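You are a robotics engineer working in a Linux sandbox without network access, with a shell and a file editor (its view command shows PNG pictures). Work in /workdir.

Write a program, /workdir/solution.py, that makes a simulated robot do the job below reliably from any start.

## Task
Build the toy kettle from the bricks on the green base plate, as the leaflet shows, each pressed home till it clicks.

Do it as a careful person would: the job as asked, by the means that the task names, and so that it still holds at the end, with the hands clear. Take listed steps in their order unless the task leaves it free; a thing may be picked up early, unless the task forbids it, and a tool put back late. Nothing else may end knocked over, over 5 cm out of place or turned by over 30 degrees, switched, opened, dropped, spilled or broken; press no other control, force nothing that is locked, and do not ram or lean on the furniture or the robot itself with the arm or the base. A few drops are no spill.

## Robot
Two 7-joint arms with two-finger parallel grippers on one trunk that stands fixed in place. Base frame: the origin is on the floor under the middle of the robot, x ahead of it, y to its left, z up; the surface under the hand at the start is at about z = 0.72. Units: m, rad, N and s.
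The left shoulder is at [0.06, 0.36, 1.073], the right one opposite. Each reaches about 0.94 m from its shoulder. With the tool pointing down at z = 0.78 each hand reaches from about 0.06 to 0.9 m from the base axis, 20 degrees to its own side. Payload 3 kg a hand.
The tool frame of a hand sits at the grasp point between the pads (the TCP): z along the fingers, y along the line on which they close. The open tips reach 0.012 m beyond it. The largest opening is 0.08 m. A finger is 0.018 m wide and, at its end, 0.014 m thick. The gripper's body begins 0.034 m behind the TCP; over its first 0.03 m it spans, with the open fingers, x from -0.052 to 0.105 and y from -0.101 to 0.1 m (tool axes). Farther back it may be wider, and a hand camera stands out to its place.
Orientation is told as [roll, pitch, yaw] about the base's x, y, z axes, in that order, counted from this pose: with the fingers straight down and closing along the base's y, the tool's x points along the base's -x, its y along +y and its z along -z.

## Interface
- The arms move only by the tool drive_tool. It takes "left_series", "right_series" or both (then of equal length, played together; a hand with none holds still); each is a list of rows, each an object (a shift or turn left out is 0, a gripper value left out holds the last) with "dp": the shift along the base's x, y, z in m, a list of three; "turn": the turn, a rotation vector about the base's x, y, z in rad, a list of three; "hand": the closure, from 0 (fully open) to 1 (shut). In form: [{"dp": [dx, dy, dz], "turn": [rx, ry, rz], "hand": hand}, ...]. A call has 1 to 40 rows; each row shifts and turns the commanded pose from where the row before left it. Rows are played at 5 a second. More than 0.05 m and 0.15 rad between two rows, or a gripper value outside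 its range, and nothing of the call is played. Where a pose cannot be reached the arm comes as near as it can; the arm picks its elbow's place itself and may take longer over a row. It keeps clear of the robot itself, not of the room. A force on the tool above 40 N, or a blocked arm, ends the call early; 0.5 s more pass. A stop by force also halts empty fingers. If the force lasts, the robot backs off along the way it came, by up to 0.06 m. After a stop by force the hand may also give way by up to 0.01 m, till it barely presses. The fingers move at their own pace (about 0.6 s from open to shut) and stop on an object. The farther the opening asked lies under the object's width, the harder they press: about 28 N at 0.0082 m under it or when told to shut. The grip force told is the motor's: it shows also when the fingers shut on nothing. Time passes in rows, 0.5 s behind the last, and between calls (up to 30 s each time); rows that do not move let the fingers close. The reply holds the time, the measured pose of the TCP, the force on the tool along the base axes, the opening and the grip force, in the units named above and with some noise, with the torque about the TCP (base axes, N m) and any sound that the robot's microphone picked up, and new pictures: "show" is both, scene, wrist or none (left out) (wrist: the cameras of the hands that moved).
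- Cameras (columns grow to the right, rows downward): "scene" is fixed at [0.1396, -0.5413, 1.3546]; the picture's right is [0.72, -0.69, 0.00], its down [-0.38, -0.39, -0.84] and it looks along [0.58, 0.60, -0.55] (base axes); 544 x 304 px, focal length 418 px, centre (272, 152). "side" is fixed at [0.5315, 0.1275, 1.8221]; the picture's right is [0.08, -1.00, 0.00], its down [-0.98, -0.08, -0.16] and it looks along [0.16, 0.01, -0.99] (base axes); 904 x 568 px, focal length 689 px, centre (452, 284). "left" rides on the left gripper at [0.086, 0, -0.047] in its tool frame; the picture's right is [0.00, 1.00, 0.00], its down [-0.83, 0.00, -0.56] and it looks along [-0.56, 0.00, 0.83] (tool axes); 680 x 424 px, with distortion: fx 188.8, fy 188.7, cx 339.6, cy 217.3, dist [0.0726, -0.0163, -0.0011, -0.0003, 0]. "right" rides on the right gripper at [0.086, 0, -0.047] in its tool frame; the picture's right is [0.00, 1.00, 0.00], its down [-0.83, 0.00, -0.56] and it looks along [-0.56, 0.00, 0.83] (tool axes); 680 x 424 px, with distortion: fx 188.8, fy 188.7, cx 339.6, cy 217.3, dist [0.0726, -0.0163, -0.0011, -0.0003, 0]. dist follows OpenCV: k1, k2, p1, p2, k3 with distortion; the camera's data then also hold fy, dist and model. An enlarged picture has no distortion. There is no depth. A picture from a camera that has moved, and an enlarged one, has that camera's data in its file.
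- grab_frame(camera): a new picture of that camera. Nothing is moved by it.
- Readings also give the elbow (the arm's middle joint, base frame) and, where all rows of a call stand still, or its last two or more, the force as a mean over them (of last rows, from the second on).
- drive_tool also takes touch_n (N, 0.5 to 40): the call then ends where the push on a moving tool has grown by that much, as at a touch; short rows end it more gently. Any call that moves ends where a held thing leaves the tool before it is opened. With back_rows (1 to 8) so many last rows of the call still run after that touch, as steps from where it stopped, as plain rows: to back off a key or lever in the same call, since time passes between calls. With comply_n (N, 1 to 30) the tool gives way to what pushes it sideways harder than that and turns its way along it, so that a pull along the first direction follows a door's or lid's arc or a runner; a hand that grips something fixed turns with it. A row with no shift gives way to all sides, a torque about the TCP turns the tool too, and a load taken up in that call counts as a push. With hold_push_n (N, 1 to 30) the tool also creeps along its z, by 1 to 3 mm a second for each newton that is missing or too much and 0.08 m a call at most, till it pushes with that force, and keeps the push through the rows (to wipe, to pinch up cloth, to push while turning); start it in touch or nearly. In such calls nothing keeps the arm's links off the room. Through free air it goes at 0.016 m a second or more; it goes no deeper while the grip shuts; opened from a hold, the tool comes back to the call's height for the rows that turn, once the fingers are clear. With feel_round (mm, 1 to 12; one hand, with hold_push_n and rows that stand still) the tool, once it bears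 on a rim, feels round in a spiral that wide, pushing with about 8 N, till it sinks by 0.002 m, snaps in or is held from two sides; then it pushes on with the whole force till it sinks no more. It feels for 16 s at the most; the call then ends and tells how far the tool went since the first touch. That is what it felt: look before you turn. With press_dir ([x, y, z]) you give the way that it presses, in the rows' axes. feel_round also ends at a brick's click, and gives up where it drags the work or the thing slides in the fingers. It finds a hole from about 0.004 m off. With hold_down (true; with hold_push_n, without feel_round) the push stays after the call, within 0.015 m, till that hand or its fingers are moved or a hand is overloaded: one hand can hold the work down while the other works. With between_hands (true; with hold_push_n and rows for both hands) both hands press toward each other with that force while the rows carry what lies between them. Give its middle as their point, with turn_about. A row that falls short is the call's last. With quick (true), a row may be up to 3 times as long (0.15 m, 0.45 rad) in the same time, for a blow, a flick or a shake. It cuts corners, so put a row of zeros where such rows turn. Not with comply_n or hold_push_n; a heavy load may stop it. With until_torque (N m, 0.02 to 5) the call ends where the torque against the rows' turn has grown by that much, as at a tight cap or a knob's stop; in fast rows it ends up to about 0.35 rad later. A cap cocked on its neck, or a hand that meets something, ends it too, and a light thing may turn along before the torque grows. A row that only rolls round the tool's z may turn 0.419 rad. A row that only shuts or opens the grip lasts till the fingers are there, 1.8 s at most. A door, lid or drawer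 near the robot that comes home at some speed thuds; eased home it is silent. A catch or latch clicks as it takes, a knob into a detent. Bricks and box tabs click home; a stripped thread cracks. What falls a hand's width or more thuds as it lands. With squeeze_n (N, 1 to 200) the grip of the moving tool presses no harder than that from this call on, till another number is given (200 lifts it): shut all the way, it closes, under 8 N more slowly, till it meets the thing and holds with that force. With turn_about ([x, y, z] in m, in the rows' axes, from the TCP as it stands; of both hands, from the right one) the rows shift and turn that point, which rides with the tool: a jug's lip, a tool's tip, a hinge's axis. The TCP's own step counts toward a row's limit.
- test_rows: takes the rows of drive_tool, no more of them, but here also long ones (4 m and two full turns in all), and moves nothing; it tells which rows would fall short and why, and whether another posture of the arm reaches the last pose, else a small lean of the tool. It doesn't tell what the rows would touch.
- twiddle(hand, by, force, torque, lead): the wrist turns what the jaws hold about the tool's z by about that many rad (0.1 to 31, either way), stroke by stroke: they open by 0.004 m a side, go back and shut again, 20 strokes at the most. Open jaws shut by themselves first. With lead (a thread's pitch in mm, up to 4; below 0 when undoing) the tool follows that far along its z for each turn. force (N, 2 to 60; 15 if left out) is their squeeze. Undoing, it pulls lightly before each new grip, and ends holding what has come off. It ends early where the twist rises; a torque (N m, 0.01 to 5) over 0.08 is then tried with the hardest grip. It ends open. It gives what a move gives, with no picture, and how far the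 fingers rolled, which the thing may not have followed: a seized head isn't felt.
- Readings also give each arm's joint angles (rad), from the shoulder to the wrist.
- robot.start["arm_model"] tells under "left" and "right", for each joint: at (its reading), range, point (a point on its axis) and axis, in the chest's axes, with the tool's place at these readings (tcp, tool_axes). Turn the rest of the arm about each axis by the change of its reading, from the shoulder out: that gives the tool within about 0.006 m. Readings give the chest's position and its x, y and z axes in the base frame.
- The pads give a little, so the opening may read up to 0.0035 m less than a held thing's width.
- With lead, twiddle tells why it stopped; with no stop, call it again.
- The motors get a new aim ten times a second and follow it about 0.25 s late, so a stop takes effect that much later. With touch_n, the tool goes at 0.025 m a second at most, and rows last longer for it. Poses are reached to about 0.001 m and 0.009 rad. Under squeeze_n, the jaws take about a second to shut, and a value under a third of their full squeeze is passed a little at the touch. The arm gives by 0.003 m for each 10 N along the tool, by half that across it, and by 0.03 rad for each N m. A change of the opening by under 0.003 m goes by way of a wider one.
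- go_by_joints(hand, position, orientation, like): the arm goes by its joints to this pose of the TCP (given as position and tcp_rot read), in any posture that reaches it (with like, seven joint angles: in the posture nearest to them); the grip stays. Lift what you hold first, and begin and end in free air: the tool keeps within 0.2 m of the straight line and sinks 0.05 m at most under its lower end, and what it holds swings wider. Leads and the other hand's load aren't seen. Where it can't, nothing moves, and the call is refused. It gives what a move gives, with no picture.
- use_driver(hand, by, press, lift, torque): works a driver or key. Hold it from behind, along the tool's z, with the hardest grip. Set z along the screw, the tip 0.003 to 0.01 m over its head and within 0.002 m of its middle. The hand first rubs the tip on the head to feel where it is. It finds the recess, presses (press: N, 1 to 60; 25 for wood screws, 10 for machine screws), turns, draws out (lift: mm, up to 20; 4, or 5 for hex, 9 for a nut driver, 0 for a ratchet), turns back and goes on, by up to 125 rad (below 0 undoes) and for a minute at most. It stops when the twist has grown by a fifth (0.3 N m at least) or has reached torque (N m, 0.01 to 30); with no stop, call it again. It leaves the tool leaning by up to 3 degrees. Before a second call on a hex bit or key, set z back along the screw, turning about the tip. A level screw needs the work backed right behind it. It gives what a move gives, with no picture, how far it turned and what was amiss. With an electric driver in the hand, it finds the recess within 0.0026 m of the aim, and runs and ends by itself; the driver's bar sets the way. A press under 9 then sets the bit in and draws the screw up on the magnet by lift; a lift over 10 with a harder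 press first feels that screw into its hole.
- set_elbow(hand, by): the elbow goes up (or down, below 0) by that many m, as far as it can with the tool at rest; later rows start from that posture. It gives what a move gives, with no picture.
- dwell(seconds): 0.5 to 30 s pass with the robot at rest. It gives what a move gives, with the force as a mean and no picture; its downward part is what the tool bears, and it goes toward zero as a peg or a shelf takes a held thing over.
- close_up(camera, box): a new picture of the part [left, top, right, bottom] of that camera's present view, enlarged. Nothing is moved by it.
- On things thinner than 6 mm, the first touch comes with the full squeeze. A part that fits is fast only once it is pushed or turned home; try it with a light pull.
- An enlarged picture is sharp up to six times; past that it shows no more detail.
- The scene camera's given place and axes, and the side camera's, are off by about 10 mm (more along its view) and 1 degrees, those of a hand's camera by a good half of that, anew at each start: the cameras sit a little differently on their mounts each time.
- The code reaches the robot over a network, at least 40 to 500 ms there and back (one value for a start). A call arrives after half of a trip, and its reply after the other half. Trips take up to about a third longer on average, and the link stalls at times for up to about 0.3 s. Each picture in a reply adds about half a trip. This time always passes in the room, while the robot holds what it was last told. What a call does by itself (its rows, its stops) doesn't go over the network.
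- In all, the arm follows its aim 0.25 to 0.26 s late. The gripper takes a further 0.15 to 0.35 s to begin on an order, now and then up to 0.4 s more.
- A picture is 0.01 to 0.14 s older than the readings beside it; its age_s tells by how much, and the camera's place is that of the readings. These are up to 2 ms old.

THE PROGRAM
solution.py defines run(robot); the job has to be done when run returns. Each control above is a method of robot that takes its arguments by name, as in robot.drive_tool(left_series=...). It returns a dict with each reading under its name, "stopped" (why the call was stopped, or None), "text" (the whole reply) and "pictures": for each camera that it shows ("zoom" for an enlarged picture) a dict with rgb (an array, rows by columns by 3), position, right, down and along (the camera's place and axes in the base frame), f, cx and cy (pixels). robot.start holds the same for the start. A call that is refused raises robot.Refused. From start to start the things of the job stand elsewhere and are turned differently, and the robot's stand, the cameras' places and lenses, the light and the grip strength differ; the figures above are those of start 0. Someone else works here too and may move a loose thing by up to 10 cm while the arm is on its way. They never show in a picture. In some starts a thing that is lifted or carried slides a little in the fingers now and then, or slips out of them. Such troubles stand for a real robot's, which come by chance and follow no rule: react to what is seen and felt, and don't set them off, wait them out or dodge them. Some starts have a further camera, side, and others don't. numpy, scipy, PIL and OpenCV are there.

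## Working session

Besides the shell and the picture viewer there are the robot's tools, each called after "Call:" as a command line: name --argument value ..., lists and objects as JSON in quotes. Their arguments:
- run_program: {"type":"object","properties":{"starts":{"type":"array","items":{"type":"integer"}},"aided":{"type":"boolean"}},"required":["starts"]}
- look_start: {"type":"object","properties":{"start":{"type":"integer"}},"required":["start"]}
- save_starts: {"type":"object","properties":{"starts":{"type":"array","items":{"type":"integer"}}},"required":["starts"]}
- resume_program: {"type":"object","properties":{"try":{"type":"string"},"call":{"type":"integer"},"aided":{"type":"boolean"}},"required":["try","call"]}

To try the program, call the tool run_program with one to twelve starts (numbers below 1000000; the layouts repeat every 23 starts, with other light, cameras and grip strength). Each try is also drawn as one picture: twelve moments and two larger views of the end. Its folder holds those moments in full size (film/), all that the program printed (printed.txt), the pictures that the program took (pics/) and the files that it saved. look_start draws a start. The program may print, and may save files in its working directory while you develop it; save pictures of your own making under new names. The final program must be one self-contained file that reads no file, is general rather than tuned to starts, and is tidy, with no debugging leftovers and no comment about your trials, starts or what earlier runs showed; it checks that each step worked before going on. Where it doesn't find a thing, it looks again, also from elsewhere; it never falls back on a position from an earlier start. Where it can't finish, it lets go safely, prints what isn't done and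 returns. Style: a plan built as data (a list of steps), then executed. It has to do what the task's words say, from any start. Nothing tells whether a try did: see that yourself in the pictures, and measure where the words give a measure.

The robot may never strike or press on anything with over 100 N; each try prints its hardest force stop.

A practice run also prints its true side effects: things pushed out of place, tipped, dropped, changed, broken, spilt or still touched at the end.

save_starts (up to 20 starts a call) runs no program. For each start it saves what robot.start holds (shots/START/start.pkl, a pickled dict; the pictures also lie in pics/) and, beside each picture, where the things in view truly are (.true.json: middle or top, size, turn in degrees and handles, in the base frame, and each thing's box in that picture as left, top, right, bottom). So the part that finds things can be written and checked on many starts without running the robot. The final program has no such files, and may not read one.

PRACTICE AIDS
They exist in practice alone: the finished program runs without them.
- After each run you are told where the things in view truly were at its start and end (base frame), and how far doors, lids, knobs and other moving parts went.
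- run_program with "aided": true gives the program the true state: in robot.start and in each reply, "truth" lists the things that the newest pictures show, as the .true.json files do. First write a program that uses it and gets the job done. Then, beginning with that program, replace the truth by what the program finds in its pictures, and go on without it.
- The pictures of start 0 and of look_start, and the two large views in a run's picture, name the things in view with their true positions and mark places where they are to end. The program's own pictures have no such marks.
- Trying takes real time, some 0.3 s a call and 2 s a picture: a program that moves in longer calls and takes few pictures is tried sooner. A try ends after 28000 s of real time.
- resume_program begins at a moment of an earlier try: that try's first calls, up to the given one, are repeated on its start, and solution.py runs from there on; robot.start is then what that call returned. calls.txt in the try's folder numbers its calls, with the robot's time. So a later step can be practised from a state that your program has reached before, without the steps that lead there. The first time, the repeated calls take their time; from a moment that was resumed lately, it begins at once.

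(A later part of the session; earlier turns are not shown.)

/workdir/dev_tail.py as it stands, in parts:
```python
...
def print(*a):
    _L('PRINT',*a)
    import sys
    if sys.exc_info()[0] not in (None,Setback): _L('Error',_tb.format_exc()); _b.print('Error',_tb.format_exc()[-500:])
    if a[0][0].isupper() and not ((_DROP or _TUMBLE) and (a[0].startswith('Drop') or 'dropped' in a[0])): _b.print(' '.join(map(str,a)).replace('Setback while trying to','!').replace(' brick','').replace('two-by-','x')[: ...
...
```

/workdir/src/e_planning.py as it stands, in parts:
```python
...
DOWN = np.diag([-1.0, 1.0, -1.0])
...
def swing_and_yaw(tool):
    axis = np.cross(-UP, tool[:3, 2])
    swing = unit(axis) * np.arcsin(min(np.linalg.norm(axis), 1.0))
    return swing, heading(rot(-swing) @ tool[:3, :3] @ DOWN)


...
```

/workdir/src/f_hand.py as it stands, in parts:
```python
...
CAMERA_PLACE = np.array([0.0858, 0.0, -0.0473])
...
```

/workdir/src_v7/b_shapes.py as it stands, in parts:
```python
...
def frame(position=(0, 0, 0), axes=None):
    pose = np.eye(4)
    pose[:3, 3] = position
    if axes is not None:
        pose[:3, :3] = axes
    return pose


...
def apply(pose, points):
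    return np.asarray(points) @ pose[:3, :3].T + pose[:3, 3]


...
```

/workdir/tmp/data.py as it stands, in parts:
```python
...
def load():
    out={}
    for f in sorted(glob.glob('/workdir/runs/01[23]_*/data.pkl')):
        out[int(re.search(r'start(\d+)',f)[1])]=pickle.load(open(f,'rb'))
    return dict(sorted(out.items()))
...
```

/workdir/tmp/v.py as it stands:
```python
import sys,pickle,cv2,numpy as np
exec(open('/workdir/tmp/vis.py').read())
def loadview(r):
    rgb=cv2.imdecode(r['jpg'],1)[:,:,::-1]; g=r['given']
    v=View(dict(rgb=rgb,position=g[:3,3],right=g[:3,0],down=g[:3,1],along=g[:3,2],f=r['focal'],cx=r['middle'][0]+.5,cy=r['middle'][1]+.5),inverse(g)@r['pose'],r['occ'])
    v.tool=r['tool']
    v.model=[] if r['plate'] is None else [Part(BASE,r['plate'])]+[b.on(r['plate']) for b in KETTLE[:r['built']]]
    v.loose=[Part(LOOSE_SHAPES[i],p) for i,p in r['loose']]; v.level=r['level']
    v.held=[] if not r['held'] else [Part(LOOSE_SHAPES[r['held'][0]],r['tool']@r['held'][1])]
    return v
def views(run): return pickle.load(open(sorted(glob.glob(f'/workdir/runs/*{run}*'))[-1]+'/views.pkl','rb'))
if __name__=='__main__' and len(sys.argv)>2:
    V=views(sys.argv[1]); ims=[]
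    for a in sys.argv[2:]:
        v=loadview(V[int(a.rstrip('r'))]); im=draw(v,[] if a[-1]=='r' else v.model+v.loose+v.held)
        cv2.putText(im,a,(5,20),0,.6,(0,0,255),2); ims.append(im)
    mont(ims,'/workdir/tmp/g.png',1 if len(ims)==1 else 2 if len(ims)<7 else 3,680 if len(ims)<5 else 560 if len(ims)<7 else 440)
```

```bash
cd /workdir && cat > tmp/t56.py <<'E'
exec(open('/workdir/tmp/v.py').read().split("if __name__")[0])
import re,json
for s in range(28):
    S=pickle.load(open(f'/workdir/shots/{s}/start.pkl','rb')); o=[]
    for side in ('left','right'):
        T=frame(S[side+'_position'],Rotation.from_euler('xyz',S[side+'_tcp_rot']).as_matrix()@DOWN); L=S['pictures'][side]
        o.append((L['position']-apply(T,CAMERA_PLACE))*1e3)
    if np.abs(o).max()>1.1: print(s,*o)
seen=set(); A=[]
for d in sorted(glob.glob('/workdir/runs/0[23]*')):
    s=d.split('start')[-1]
    if s in seen or not glob.glob(d+'/views.pkl'): continue
    try: V=pickle.load(open(d+'/views.pkl','rb')); L=open(d+'/log.txt').read().split('\n'); D={'left':[],'right':[]}
    except Exception: continue
    for i,l in enumerate(L[:45]):
        m=re.search(r'look (\w+) v(\d+)',l); p=re.search(r'\[(.*?)\] err',L[i-1])
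        if m and p: D[m[1]].append(V[int(m[2])]['tool'][:3,3]*1e3-np.array(p[1].split(),float))
    if not D['right']: continue
    seen.add(s); a=[np.linalg.norm(D[k],axis=1).max() for k in D]; A.append(a)
    if max(a)>0.9: print(d[14:],np.array(a))
print(len(A),np.percentile(A,[50,90,100],axis=0))
E
python tmp/t56.py; cat runs/036_start11/pics/000_right.json; echo; cat runs/036_start11/pics/000_left.json; echo; cat runs/036_start11/pics/004_zoom.json
```

```text
9 [ 1.  -0.3  0.4] [0.  1.1 0.8]
11 [0.7 0.8 0.4] [-2.9  0.  -1.2]
18 [1.3 0.  0.5] [-0.7  0.7  0.5]
20 [-1.3  0.6  0.5] [ 0.1 -1.1  0.4]
025_start48 [0.65 1.07]
026_start56 [0.47 3.31]
027_start66 [0.95 0.45]
030_start91 [0.52 1.85]
031_start101 [1.16 0.39]
031_start105 [0.99 0.4 ]
033_start110 [0.66 1.82]
036_start11 [0.51 3.35]
83 [[0.56 0.5 ]
 [0.79 0.69]
 [1.16 3.35]]
{"position": [0.4494, -0.0421, 1.0298], "right": [0.0001, 1.0, -0.0015], "down": [0.8264, 0.0007, 0.5631], "along": [0.5631, -0.0013, -0.8264], "f": 188.8, "cx": 339.6, "cy": 217.3, "fy": 188.7, "dist": [0.0726, -0.0163, -0.0011, -0.0003, 0], "model": "radial", "age_s": 0.031}
{"position": [0.415, 0.419, 1.0494], "right": [0.0001, 1.0, -0.0014], "down": [0.8266, 0.0007, 0.5627], "along": [0.5627, -0.0012, -0.8266], "f": 188.8, "cx": 339.6, "cy": 217.3, "fy": 188.7, "dist": [0.0726, -0.0163, -0.0011, -0.0003, 0], "model": "radial", "age_s": 0.019}
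{"position": [0.5943, 0.3002, 1.0176], "right": [0.0007, 1.0, -0.0019], "down": [0.8264, 0.0006, 0.5631], "along": [0.5631, -0.0019, -0.8264], "f": 286.6, "cx": 337.7, "cy": 296.3, "age_s": 0.038}
```

```bash
cd /workdir && cat > tmp/t57.py <<'E'
exec(open('/workdir/tmp/v.py').read().split("if __name__")[0])
import re,json
for run in ('026_start56','033_start110','030_start91','036_start11'):
    V=views(run); L=open(glob.glob(f'/workdir/runs/{run}')[0]+'/log.txt').read().split('\n'); n=0
    j=json.load(open(f'/workdir/runs/{run}/pics/000_right.json')); print(run,j['position'],j['age_s'])
    for i,l in enumerate(L):
        m=re.search(r'look (\w+) v(\d+)',l); k=max([k for k in range(max(i-4,0),i) if re.search(r'\. r \d',L[k])],default=None)
        if m and m[1]=='right' and k and n<9:
            p=np.array(re.search(r'\[([-\d. ]*?)\] err',L[k])[1].split(),float); T=V[int(m[2])]['tool']; n+=1
            print('  ',l.split()[0],p,np.degrees(swing_and_yaw(T)[0]).round(),round(np.degrees(swing_and_yaw(T)[1])),T[:3,3]*1e3-p)
E
python tmp/t57.py
```

```text
026_start56 [0.5646, -0.1362, 1.0806] 0.116
   37.0 [716.8  31.1 877. ] [-0.  0.  0.] 40 [ 0.54 -1.73 -0.07]
   40.6 [733.6  -3.4 875.6] [-0. -0.  0.] 100 [ 2.31 -2.37 -0.22]
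   46.3 [679.5 -71.2 960.5] [  0. -30.   0.] 0 [ 1.26 -0.1  -0.86]
   68.9 [ 679.1 -119.5  971.5] [-0. -0.  0.] 0 [ 0.18 -0.53 -0.06]
   68.9 [ 679.1 -119.5  971.5] [-0. -0.  0.] 0 [ 0.18 -0.52  0.05]
   87.0 [ 679.1 -118.9  969.1] [ 0. -0.  0.] 0 [ 0.01 -0.19 -0.07]
   87.0 [ 679.1 -118.9  969.1] [ 0. -0.  0.] 0 [ 0.03 -0.28  0.05]
   93.7 [ 683.2 -257.3  789.9] [-0.  0.  0.] 118 [ 2.9  -1.8  -0.02]
   101.8 [ 628.  -164.8  770.7] [-0. -0.  0.] 90 [ 1.93 -2.02 -0.33]
033_start110 [0.4716, -0.0957, 1.0014] 0.054
   38.0 [688.6  73.2 877.5] [-0.  0.  0.] 40 [ 0.38 -0.33  0.03]
   41.2 [708.4  42.  875.3] [-0.  0.  0.] 100 [ 1.34 -1.19 -0.31]
   46.7 [681.9 -36.  959.6] [ -0. -30.   0.] 0 [ 0.35  0.3  -0.74]
   65.8 [ 680.1 -119.2  970.3] [ 0.  0. -0.] 0 [-0.12 -0.12 -0.31]
   65.8 [ 680.1 -119.2  970.3] [ 0.  0. -0.] 0 [-0.11 -0.21 -0.3 ]
   70.2 [ 743.1 -135.9  788.2] [ 0.  0. -0.] 20 [-0.14 -0.44 -0.17]
   78.1 [701.2 -60.7 767.7] [ 0.  0. -0.] 22 [ 0.11 -0.48 -0.27]
   85.4 [702.7 -60.7 788.4] [ 0.  0. -0.] 23 [-0.17 -0.16 -0.21]
   90.5 [ 788.7 -251.4  790. ] [-0.  0.  0.] 124 [ 1.73 -0.88 -0.09]
030_start91 [0.5851, -0.1606, 1.0848] 0.04
   37.9 [704.4  50.3 876.1] [ 0. -0.  0.] 40 [-0.47  0.54 -0.4 ]
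   41.4 [722.   22.6 877.1] [ 0. -0.  0.] 100 [-1.52  1.03 -0.21]
   47.1 [680.9 -54.1 960.3] [  0. -30.   0.] 0 [0.36 0.01 0.62]
   67.7 [ 680.4 -121.1  967.9] [-0. -0.  0.] 0 [ 0.03 -0.01  0.04]
   67.7 [ 680.4 -121.1  967.9] [-0. -0.  0.] 0 [ 0.04 -0.2   0.15]
   87.0 [ 679.7 -118.6  969.1] [-0. -0.  0.] 0 [ 0.01 -0.13  0.  ]
   87.0 [ 679.7 -118.6  969.1] [-0. -0.  0.] 0 [ 0.02 -0.23  0.12]
   102.7 [ 680.  -120.2  967.4] [ 0. -0.  0.] 0 [-0.68  0.42 -0.08]
   157.0 [ 707.6 -158.3  787.2] [ 0.  0. -0.] 22 [-0.28  0.33 -0.09]
036_start11 [0.4494, -0.0421, 1.0298] 0.031
   38.4 [717.   31.4 876.1] [-0.  0.  0.] 40 [ 0.72 -1.61 -0.13]
   42.0 [733.3  -0.8 875.9] [-0. -0.  0.] 100 [ 2.55 -2.12  0.51]
   78.6 [719.4  32.8 876. ] [-0.  0.  0.] 40 [ 0.6  -1.61 -0.08]
   82.2 [731.7  -0.4 876.5] [-0.  0.  0.] 100 [ 2.56 -2.16 -0.24]
   116.6 [718.4  30.6 875. ] [ 0.  0. -0.] 40 [ 0.33 -1.87 -0.11]
   120.2 [733.2  -0.7 876.3] [-0. -0.  0.] 100 [ 2.73 -2.23 -0.06]
   156.5 [719.5  32.4 874.6] [-0.  0.  0.] 40 [ 0.58 -1.43 -0.07]
   160.2 [732.5   0.2 877.1] [-0. -0.  0.] 100 [ 2.43 -2.26 -0.65]
   194.4 [717.7  32.5 876.6] [-0.  0.  0.] 40 [ 0.57 -1.57 -0.1 ]
```

```bash
cd /workdir && wc -l src/*.py && cat build.sh && cat src/f_hand.py
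```

```text
    19 src/a_head.py
   245 src/b_shapes.py
   215 src/c_vision.py
   324 src/d_finding.py
   568 src/e_planning.py
   211 src/f_hand.py
   563 src/g_job.py
  2145 total
#!/bin/bash
# ./build.sh [final | RUN CALL]
cd /workdir; cat src/*.py > solution.py
[ "$1" = final ] || cat dev_tail.py >> solution.py
if [ -n "$2" ]; then python - "$1" "$2" <<'P'
import sys,glob,pickle,base64
d=sorted(glob.glob(f'runs/*{sys.argv[1]}*'))[-1]; n=int(sys.argv[2]); st=pickle.load(open(d+'/states.pkl','rb'))[n]
s=open('solution.py').read().replace('#RESUME','_RESUME=%r'%base64.b64encode(pickle.dumps((n,st))).decode())
open('solution.py','w').write(s); print(d,n,'step',st['step'])
P
fi
python -c "import ast;ast.parse(open('/workdir/solution.py').read())"
# ---------------------------------------------------------------------------- moving

CAMERA_PLACE = np.array([0.0858, 0.0, -0.0473])
MOST_ROWS = 40
HOVER = 0.055
STIFFNESS = 1800.0
LIGHT_LOAD = 3.5
ROCKING = 0.025
PRESS_SLANT = 0.3       # the arm gives outward under a load, so a press aims inward by this slope
PRESS_TILT = 0.00062    # and against the tilt that each newton causes
ENGAGED = 0.003         # how high a part stands that has found its studs but is not pressed home
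POSE_WEIGHTS = np.array([1.0, 1.0, 1.0, 0.03, 0.03, 0.03])
ELBOW_SWING = np.array([-1.2, 0.0, 1.6, 0.0, -1.4, 0.0, 0.9])


class Link:
    """The robot with its newest readings and the number of clicks heard so far."""

    def __init__(self, robot):
        self.robot, self.reading, self.clicks = robot, robot.start, 0

    def call(self, control, **arguments):
        try:
            reply = control(**arguments)
        except self.robot.Refused as refusal:
            raise Setback(f"the robot refused: {refusal}") from refusal
        self.listen(reply)
        return reply

    def drive(self, **arguments):
        self.reading = self.call(self.robot.drive_tool, **arguments)
        return self.reading

    def go_by_joints(self, **arguments):
        self.reading = self.call(self.robot.go_by_joints, **arguments)

    def enlarge(self, camera, box):
        return self.call(self.robot.close_up, camera=camera, box=box)["pictures"]["zoom"]

    def listen(self, reply):
        self.clicks += sum(line.count("click") for line in reply["text"].splitlines() if "heard" in line)


class Hand:
    """One arm in motion, with its fingers and its camera."""

    def __init__(self, link, side):
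        self.link, self.side = link, side
        start = link.robot.start
        offset = [0.06, 0.36 if side == "left" else -0.36, 0.0]
        self.arm = Arm(side, start["chest position"] + offset @ np.array(start["chest axes"]))
        self.aim, self.drift = self.pose, np.zeros(6)
        self.lens = start["pictures"][side]
        self.camera_offset = self.lens["position"] - apply(self.pose, CAMERA_PLACE)
        self.mount = inverse(self.pose) @ self.view(self.lens, np.eye(4)).given
        self.seat = np.eye(4)
        self.held = None

    @property
    def pose(self):
        turn = Rotation.from_euler("xyz", self.link.reading[f"{self.side}_tcp_rot"])
        return frame(self.link.reading[f"{self.side}_position"], turn.as_matrix() @ DOWN)

    @property
    def opening(self):
        return self.link.reading[f"{self.side}_opening"]

    def play(self, poses, closure=None, **options):
        """Go through the poses, one to a row. Tells whether a touch or a force ended that early."""
        rows = []
        for pose in poses:
            step = difference(pose, self.aim) - self.drift
            rows.append({"dp": step[:3].tolist(), "turn": step[3:].tolist()})
            self.aim, self.drift = pose, np.zeros(6)
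        if closure is not None:
            rows[0]["hand"] = closure
        for first in range(0, len(rows), MOST_ROWS):
            stopped = self.link.drive(**{f"{self.side}_series": rows[first:first + MOST_ROWS]}, **options)["stopped"]
            if stopped:
                self.aim = self.pose
            if self.held and self.opening < 0.008:
                self.held = None
                raise Setback("the part slipped out of the fingers")
            if stopped:
                return True
        return False

    def follow(self, waypoints, opening=None):
        """Go through free air, with a halt at each waypoint.

        The arm lands up to a millimetre off by chance, so only a share of the error is made up in the next call.
        """
        poses = [self.aim]
        for waypoint in waypoints:
            if not np.allclose(waypoint, poses[-1], atol=1e-4):
                poses += self.arm.between(poses[-1], waypoint, 0.025 if self.held else 0.04, 0.12) + [waypoint]
        if self.play(poses[1:] + [poses[-1]], None if opening is None else 1 - opening / WIDEST):
            reached = np.argmin([np.linalg.norm(difference(pose, self.aim) * POSE_WEIGHTS) for pose in poses])
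            back = poses[max(reached - 1, 0)::-1][:5]
            self.play(self.arm.between(self.aim, back[0], 0.02, 0.1) + back)
            raise Setback("the hand met something on its way")
        error = difference(self.pose, self.aim)
        if np.linalg.norm(error[:3]) > 0.006 or np.linalg.norm(error[3:]) > 0.025:
            self.aim = self.pose
            if self.play(self.arm.between(self.aim, poses[-1], 0.02, 0.1) + [poses[-1]] * 2) \
                    or np.linalg.norm(difference(self.pose, self.aim)[:3]) > 0.006:
                raise Setback("the arm does not get where it should")
        else:
            self.drift = error * (0.75 if len(poses) > 5 else 0.4)

    def lower(self, depth, force, stride=0.002, up=UP):
        """Go down until the tool meets a force."""
        return self.play(self.arm.between(self.aim, shifted(self.aim, -depth * up), stride, 0.1), touch_n=force)

    def drag(self, depth, shift):
        """Bear down on what the tool touches, and draw it over the table."""
        pushed = shifted(self.aim, -depth * UP)
        self.play([pushed, *self.arm.between(pushed, shifted(pushed, shift), 0.005, 0.1)])

    def press(self, force, gap, floor, wiggle=0.0):
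        """Close a gap, press with a force until it clicks, and ease off. Returns the height reached over a floor.

        With a wiggle, the tool first circles that far round under a light load, so that the studs find their holes.
        A part that goes down without a click sits askew and is rocked.
        """
        outward, clicks = self.arm.outward(self.aim[:3, 3]), self.link.clicks
        way = (-UP - PRESS_SLANT * outward) / STIFFNESS
        start, load = shifted(self.aim, -gap * UP), LIGHT_LOAD
        axes = rot(force * PRESS_TILT * np.cross(UP, outward)) @ start[:3, :3]
        deep = shifted(start, load * way)
        rows = self.arm.between(self.aim, start, 0.001, 0.1) + self.arm.between(start, deep, 0.0015, 0.1)
        if wiggle:
            radii = wiggle * np.r_[np.linspace(0.3, 1, 14), np.ones(3), 0.5]
            rows += [shifted(deep, rot_z(0.8 * row) @ [radius, 0, 0]) for row, radius in enumerate(radii)]
        for _ in range(6):
            goal = frame(deep[:3, 3] + 0.85 * (force - load) * way, axes)
            stopped = self.play(rows + self.arm.between(deep, goal, 0.002, 0.1) + [goal] * 2)
            deep, rows, load = goal, [], self.link.reading[f"{self.side}_force"][2]
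            if stopped or self.link.clicks > clicks or load > force - 2:
                break
        reached = self.pose[:3, 3]
        if not stopped and self.link.clicks == clicks and reached[2] < floor + ENGAGED / 2:
            rocked = [frame(deep[:3, 3], rot(rot_z(0.7 * row) @ [ROCKING, 0, 0]) @ axes) for row in range(11)]
            stopped = self.play(rocked + [deep])
        if not stopped:
            self.play(self.arm.between(deep, frame(reached, start[:3, :3]), 0.004, 0.1))
        return reached[2] - floor

    def elbow_error(self, goal):
        """How far the elbow's lean lies outside the range that suits a goal."""
        lean = self.arm.elbow_lean(self.pose, np.array(self.link.reading[f"{self.side}_elbow"])) - ELBOW_LEAN
        return lean - np.clip(lean, -ELBOW_TUCK, -ELBOW_TUCK * (self.arm.elbow_out(goal) > ELBOW_ROOM))

    @property
    def reaching_out(self):
        """Whether the upper arm leans forward enough for the elbow's lean to be well defined."""
        return self.link.reading[f"{self.side}_joint angles"][1] > 0.3

    def tuck_elbow(self, goal):
        """Swing the elbow so that it stays clear of the room and of the trunk on the way to a goal."""
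        reading, side = self.link.reading, self.side
        like = reading[f"{side}_joint angles"] - self.elbow_error(goal) * ELBOW_SWING
        with suppress(Setback):
            self.link.go_by_joints(hand=side, position=list(reading[f"{side}_position"]),
                                   orientation=list(reading[f"{side}_tcp_rot"]), like=like.tolist())
            self.aim, self.drift = self.pose, np.zeros(6)

    def rise(self, height):
        self.follow([shifted(self.aim, height * UP)])

    def set_fingers(self, opening):
        if opening:
            self.held = None
        for _ in range(3):      # a stop by force halts the fingers half way
            if not self.play([self.aim] * 2, 1 - opening / WIDEST):
                return

    def let_go(self):
        self.set_fingers(min(self.opening + 2 * SIDE_ROOM, WIDEST))
        self.rise(HOVER)

    def view(self, picture, seat):
        return View({**picture, "position": picture["position"] - self.camera_offset}, seat)

    def look(self, points, margin=0.01):
        """A picture enlarged so that it just holds these points."""
        local = apply(inverse(self.pose @ self.mount @ self.seat), points)
        depth = np.maximum(local[:, 2:], 0.02)
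        flat = np.clip(np.vstack([(local[:, :2] + side * margin) / depth for side in (1, -1)]), -1.5, 1.5)
        spread = np.sum(flat ** 2, axis=1, keepdims=True)
        k1, k2 = self.lens["dist"][:2]
        pixels = flat * (1 + k1 * spread + k2 * spread ** 2) * self.lens["f"] + [self.lens["cx"], self.lens["cy"]]
        size = np.array(self.lens["rgb"].shape[1::-1])
        half = size / 2 * np.clip(np.max(np.ptp(pixels, axis=0) / size), 1 / 6, 0.85)
        middle = np.clip((pixels.min(axis=0) + pixels.max(axis=0)) / 2, half, size - half)
        box = np.r_[middle - half, middle + half].round().astype(int).tolist()
        view = self.view(self.link.enlarge(self.side, box), self.seat)
        view.tool = view.given @ inverse(self.mount)
        view.occluders = [(view.tool @ frame(box.mean(axis=0)), np.ptp(box, axis=0) / 2 + 0.0007)
                          for box in finger_boxes(self.opening)]
        return view

    def facing(self, point, distance, yaw, pitch=0.0, roll=0.0):
        """A pose from which the camera looks at a point, drawn in as far as the arm needs."""
        tool = tool_pose((0, 0, 0), yaw, pitch, roll)
        tool = shifted(tool, point - apply(tool @ self.mount, [0, 0, distance]))
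        while self.arm.posture(tool)[0] < 0.04:
            tool = shifted(tool, -0.005 * self.arm.outward(tool[:3, 3]))
        return tool
```

```bash
cd /workdir && cat src/c_vision.py && cat tmp/t53.py tmp/t54.py tmp/t56.py tmp/t57.py
```

```text
# ---------------------------------------------------------------------------- seeing

HUES = {"red": (0, 16), "yellow": (39, 17), "green": (135, 40), "blue": (225, 28)}


class View:
    """An undistorted picture with its camera and the maps that the fits read."""

    def __init__(self, picture, correction=np.eye(4), occluders=()):
        axes = np.column_stack([picture[key] for key in ("right", "down", "along")])
        self.given = frame(picture["position"], Rotation.from_matrix(axes).as_matrix())
        self.pose = self.given @ correction
        self.focal, self.middle = picture["f"], np.array([picture["cx"], picture["cy"]]) - 0.5
        self.occluders = occluders
        rgb = cv2.GaussianBlur(picture["rgb"].astype(np.float32), (0, 0), 0.7)
        self.size = np.array(rgb.shape[1::-1])
        coarse = rgb[::4, ::4].reshape(-1, 3)
        pale = (coarse.min(axis=1) > 0.6 * coarse.max(axis=1)) & (coarse.max(axis=1) < 250)
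        tint = np.median(coarse[pale] / (coarse[pale].mean(axis=1, keepdims=True) + 1), axis=0) \
            if pale.sum() > 200 else np.ones(3)
        self.rgb = rgb
        hue, saturation, value = cv2.split(cv2.cvtColor((rgb / tint).astype(np.float32), cv2.COLOR_RGB2HSV))
        saturation = saturation * value / (value + 6)
        self.colours = {}
        for colour, (middle, width) in HUES.items():
            off = np.abs((hue - middle + 180) % 360 - 180)
            least = 0.30 if colour == "yellow" else 0.18
            self.colours[colour] = ((1 - ramp(off, width, width + 6))
                                    * ramp(saturation, least, least + 0.25)).astype(np.float32)
        self.colours["white"] = np.clip(1 - sum(self.colours.values()), 0, 1)

    @property
    def eye(self):
        return self.pose[:3, 3]

    def project(self, points):
        local = apply(inverse(self.pose), points)
        return self.focal * local[..., :2] / np.maximum(local[..., 2:], 1e-3) + self.middle

    def rays(self, pixels):
        flat = (np.asarray(pixels, float) - self.middle) / self.focal
        return np.concatenate([flat, np.ones_like(flat[..., :1])], axis=-1) @ self.pose[:3, :3].T

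    def on_level(self, pixels, height):
        rays = self.rays(pixels)
        return self.eye + rays * ((height - self.eye[2]) / np.minimum(rays[..., 2:], -1e-3))

    def scale(self, point):
        """Pixels to the metre at a point."""
        return self.focal / max(apply(inverse(self.pose), point)[2], 1e-3)

    def contains(self, pixels, margin=2):
        return np.all((pixels >= margin) & (pixels < self.size - 1 - margin), axis=-1)

    def sample(self, image, pixels):
        pixels = np.ascontiguousarray(pixels, dtype=np.float32)
        return cv2.remap(image, pixels, None, cv2.INTER_LINEAR, borderMode=cv2.BORDER_REPLICATE)

    def silhouette(self, points, grow=0):
        mask = np.zeros(self.size[::-1], np.uint8)
        points = points[apply(inverse(self.pose), points)[:, 2] > 0.015]
        if len(points) < 3:
            return mask.astype(bool)
        hull = cv2.convexHull((self.project(points) * 8).round().astype(np.int32))
        cv2.fillConvexPoly(mask, hull, 1, shift=3)
        if grow:
            cv2.polylines(mask, [hull], True, 1, 2 * grow + 1, shift=3)
        return mask.astype(bool)

    def share(self, part):
        """How much of a part's outline is filled with its colour."""
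        mask = self.silhouette(part.hull)
        return self.colours[part.shape.colour][mask].sum() / max(mask.sum(), 1)

    def shows(self, part, share, others=()):
        return np.mean(self.in_sight(apply(part.pose, part.shape.points[::3]), others)) >= share

    def in_sight(self, points, others):
        seen = self.contains(self.project(points), 4) & ~self.behind_gripper(points)
        for other in others:
            to_other = inverse(other.pose)
            seen[seen] = ~other.shape.hides(apply(to_other, points[seen]), apply(to_other, self.eye))
        return seen

    def behind_gripper(self, points):
        hidden = np.zeros(len(points), bool)
        for pose, half in self.occluders:
            start = apply(inverse(pose), points)
            ray = apply(inverse(pose), self.eye) - start
            ray = np.where(np.abs(ray) < 1e-9, 1e-9, ray)
            near, far = (-half - start) / ray, (half - start) / ray
            enter, leave = np.minimum(near, far).max(axis=1), np.maximum(near, far).min(axis=1)
            hidden |= (enter < leave) & (leave > 0) & (enter < 1)
        return hidden


@dataclass
class Edges:
    """Visible edge samples of some parts, in the frame of the first of them."""
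    points: np.ndarray
    tangents: np.ndarray
    outward: np.ndarray
    types: np.ndarray
    outline: np.ndarray
    colours: np.ndarray

    def project(self, view, pose):
        """Their pixels, and unit normals that point away from the part or the hole."""
        points = apply(pose, self.points)
        pixels = view.project(points)
        along = unit(view.project(points + 1e-4 * self.tangents @ pose[:3, :3].T) - pixels)
        away = view.project(points + 1e-4 * self.outward @ pose[:3, :3].T) - pixels
        normals = np.c_[-along[:, 1], along[:, 0]]
        return pixels, normals * np.where(np.sum(normals * away, axis=1) < 0, -1, 1)[:, None]


def visible_edges(view, parts, others=()):
    found = []
    for part in parts:
        shape = part.shape
        sight = unit(apply(inverse(part.pose), view.eye) - shape.points)
        face, flank = np.sum(sight * shape.faces, axis=1), np.sum(sight * shape.flanks, axis=1)
        body = shape.types == BODY
        seen = np.where(body, np.maximum(face, flank), face) > 0.1
        seen[seen] = view.in_sight(apply(part.pose, shape.points[seen]), (*parts, *others))
        outward = np.where(body[:, None], shape.faces + shape.flanks, shape.flanks)
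        local = inverse(parts[0].pose) @ part.pose
        found.append((apply(local, shape.points[seen]), shape.tangents[seen] @ local[:3, :3].T,
                      outward[seen] @ local[:3, :3].T, shape.types[seen],
                      (body & (np.minimum(face, flank) < 0))[seen], np.full(seen.sum(), shape.colour)))
    return Edges(*(np.concatenate(column) for column in zip(*found)))


def edge_strengths(view, edges, pixels, normals, steps):
    """How much the picture looks like each sample's kind of edge, at steps along its normal."""
    places = pixels[:, None] + normals[:, None] * steps[None, :, None]
    half = normals[:, None] * 0.8
    inner, outer = view.sample(view.rgb, places - half), view.sample(view.rgb, places + half)
    level = (inner + outer).max(axis=2).mean(axis=1, keepdims=True) / 2 + 25
    strength = np.linalg.norm(outer - inner, axis=2) / level
    holes = edges.types == HOLE
    strength[holes] *= ((outer - inner)[holes].sum(axis=2) > 0)
    for colour in set(edges.colours[edges.outline]) - {"white"}:
        own = edges.outline & (edges.colours == colour)
        inside = view.sample(view.colours[colour], places[own] - 2.5 * half[own])
        outside = view.sample(view.colours[colour], places[own] + 2.5 * half[own])
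        strength[own] *= 0.15 + 1.85 * np.clip(inside - outside, 0, 1)
    return strength


def match_edges(view, edges, pose, reach):
    """For each sample: its pixel, its normal, the offset of the edge found and a weight."""
    pixels, normals = edges.project(view, pose)
    steps = np.linspace(-reach - 1, reach + 1, 2 * int(np.ceil((reach + 1) * 1.5)) + 1)
    strength = edge_strengths(view, edges, pixels, normals, steps)
    inner = strength[:, 1:-1]
    peaks = (inner >= strength[:, :-2]) & (inner > strength[:, 2:])
    merit = np.where(peaks, inner * np.exp(-0.5 * (steps[1:-1] / (0.7 * reach)) ** 2), 0)
    best, row = merit.argmax(axis=1) + 1, np.arange(len(pixels))
    before, peak, after = (strength[row, best + i] for i in (-1, 0, 1))
    between = np.clip(0.5 * (before - after) / np.minimum(before - 2 * peak + after, -1e-6), -0.5, 0.5)
    offsets = steps[best] + between * (steps[1] - steps[0])
    weights = ramp(peak, 0.03, 0.2) * (merit.max(axis=1) > 0) * view.contains(pixels, 3)
    return pixels, normals, offsets, weights


ON_TABLE = np.array([0.02, 0.02, 0.0002, 0.001, 0.001, 0.5])
ANY_WAY = np.array([0.02, 0.02, 0.02, 0.1, 0.1, 0.5])


def edge_pulls(view, edges, pose, pivot, reach):
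    """For each sample: how its pixel moves with a shift and a turn, its offset, its weight and its play."""
    span = max(reach * view.scale(pivot), 2.0)
    _, normals, offsets, weights = match_edges(view, edges, pose, span)
    points = apply(pose, edges.points)
    local = apply(inverse(view.pose), points)
    pull = np.c_[normals, -np.sum(normals * local[:, :2], axis=1) / local[:, 2]]
    pull = (pull * view.focal / local[:, 2:]) @ view.pose[:3, :3].T
    return np.c_[pull, np.cross(points - pivot, pull)], offsets, weights, np.full(len(points), max(0.3 * span, 0.6))


def edges_found(view, edges, pose, pivot):
    tolerance = max(0.0004 * view.scale(pivot), 0.9)
    _, _, offsets, weights = match_edges(view, edges, pose, 2.5 * tolerance)
    return weights * (np.abs(offsets) < tolerance)


def fit(view, parts, others=(), freedom=ON_TABLE, axes=np.eye(3), reach=0.003, more_views=()):
    """Move a rigid group of parts until its edges lie on the picture's, and return the first part so moved.

    freedom holds the expected shifts and turns along and about the given axes.
    """
    first = parts[0]
    pose, total = first.pose, np.zeros(6)
    basis = np.kron(np.eye(2), axes) * freedom
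    for turn, share in enumerate((1, 1, 0.7, 0.7, 0.5, 0.35, 0.25, 0.25)):
        if turn % 3 == 0:
            moved = [replace(part, pose=pose @ inverse(first.pose) @ part.pose) for part in parts]
            sights = [(each, visible_edges(each, moved, others)) for each in (view, *more_views)]
            sights = [(each, edges) for each, edges in sights if len(edges.points) >= 20]
            if not sights:
                return replace(first, quality=0.0, evidence=0.0)
        pivot = apply(pose, first.shape.box.mean(axis=0))
        pulls = (edge_pulls(*sight, pose, pivot, reach * share) for sight in sights)
        jacobian, offsets, weights, play = map(np.concatenate, zip(*pulls))
        jacobian, step = jacobian @ basis, np.zeros(6)
        for _ in range(3):
            trust = weights / (1 + ((offsets - jacobian @ step) / play) ** 2) / 10
            step = np.linalg.solve(jacobian.T @ (trust[:, None] * jacobian) + np.eye(6),
                                   jacobian.T @ (trust * offsets) - total)
        total += step
        twist = basis @ step
        pose = frame(pivot + twist[:3], rot(twist[3:])) @ frame(-pivot) @ pose
    found = np.concatenate([edges_found(*sight, pose, pivot) for sight in sights])
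    return replace(first, pose=pose, quality=found.mean(), evidence=np.sum(2 * found - 1))
exec(open('/workdir/tmp/v.py').read().split("if __name__")[0])
V=views(sys.argv[1]); S=[]; ims=[]
for r in V[1:8]:
    v=loadview(r); v.pose=v.given; seen=find_plate(v,0.72,SPOUT_RIGHT,least=0.3); print(r['side'],seen and (seen.pose[:3,3]*1e3,np.degrees(heading(seen.pose)),seen.quality))
    if seen and seen.quality>=.7: S.append((r['side'],v,seen))
    ims.append(draw(v,[seen] if seen else []))
mont(ims,'/workdir/tmp/g.png',3,440)
print(calibrate(S)[1:])
for i in range(len(S)): print(i,calibrate(S[:i]+S[i+1:])[2])
exec(open('/workdir/tmp/v.py').read().split("if __name__")[0])
import inspect
src=open('/workdir/src/d_finding.py').read(); src=src[src.index('def calibrate'):src.index('LEAFLET_WIDTH,')]
exec(src.replace('max(np.mean(np.abs(misfit)) for misfit in misfits(solved.x))','np.array([np.mean(np.abs(misfit)) for misfit in misfits(solved.x)])'))
out={}
for d in sorted(glob.glob('/workdir/runs/03[0346]*')):
    if not glob.glob(d+'/views.pkl'): continue
    V=pickle.load(open(d+'/views.pkl','rb')); S=[]
    for r in V[1:8]:
        v=loadview(r); v.pose=v.given; seen=find_plate(v,0.72,SPOUT_RIGHT,least=0.7)
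        if seen: S.append((r['side'],v,seen))
    seats,pose,m=calibrate(S); print(d[14:],m,*[np.r_[seats[k][:3,3]*1e3,np.degrees(rotvec(seats[k][:3,:3]))].round(1) for k in seats],flush=True)
exec(open('/workdir/tmp/v.py').read().split("if __name__")[0])
import re,json
for s in range(28):
    S=pickle.load(open(f'/workdir/shots/{s}/start.pkl','rb')); o=[]
    for side in ('left','right'):
        T=frame(S[side+'_position'],Rotation.from_euler('xyz',S[side+'_tcp_rot']).as_matrix()@DOWN); L=S['pictures'][side]
        o.append((L['position']-apply(T,CAMERA_PLACE))*1e3)
    if np.abs(o).max()>1.1: print(s,*o)
seen=set(); A=[]
for d in sorted(glob.glob('/workdir/runs/0[23]*')):
    s=d.split('start')[-1]
    if s in seen or not glob.glob(d+'/views.pkl'): continue
    try: V=pickle.load(open(d+'/views.pkl','rb')); L=open(d+'/log.txt').read().split('\n'); D={'left':[],'right':[]}
    except Exception: continue
    for i,l in enumerate(L[:45]):
        m=re.search(r'look (\w+) v(\d+)',l); p=re.search(r'\[(.*?)\] err',L[i-1])
        if m and p: D[m[1]].append(V[int(m[2])]['tool'][:3,3]*1e3-np.array(p[1].split(),float))
    if not D['right']: continue
    seen.add(s); a=[np.linalg.norm(D[k],axis=1).max() for k in D]; A.append(a)
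    if max(a)>0.9: print(d[14:],np.array(a))
print(len(A),np.percentile(A,[50,90,100],axis=0))
exec(open('/workdir/tmp/v.py').read().split("if __name__")[0])
import re,json
for run in ('026_start56','033_start110','030_start91','036_start11'):
    V=views(run); L=open(glob.glob(f'/workdir/runs/{run}')[0]+'/log.txt').read().split('\n'); n=0
    j=json.load(open(f'/workdir/runs/{run}/pics/000_right.json')); print(run,j['position'],j['age_s'])
    for i,l in enumerate(L):
        m=re.search(r'look (\w+) v(\d+)',l); k=max([k for k in range(max(i-4,0),i) if re.search(r'\. r \d',L[k])],default=None)
        if m and m[1]=='right' and k and n<9:
            p=np.array(re.search(r'\[([-\d. ]*?)\] err',L[k])[1].split(),float); T=V[int(m[2])]['tool']; n+=1
            print('  ',l.split()[0],p,np.degrees(swing_and_yaw(T)[0]).round(),round(np.degrees(swing_and_yaw(T)[1])),T[:3,3]*1e3-p)
```

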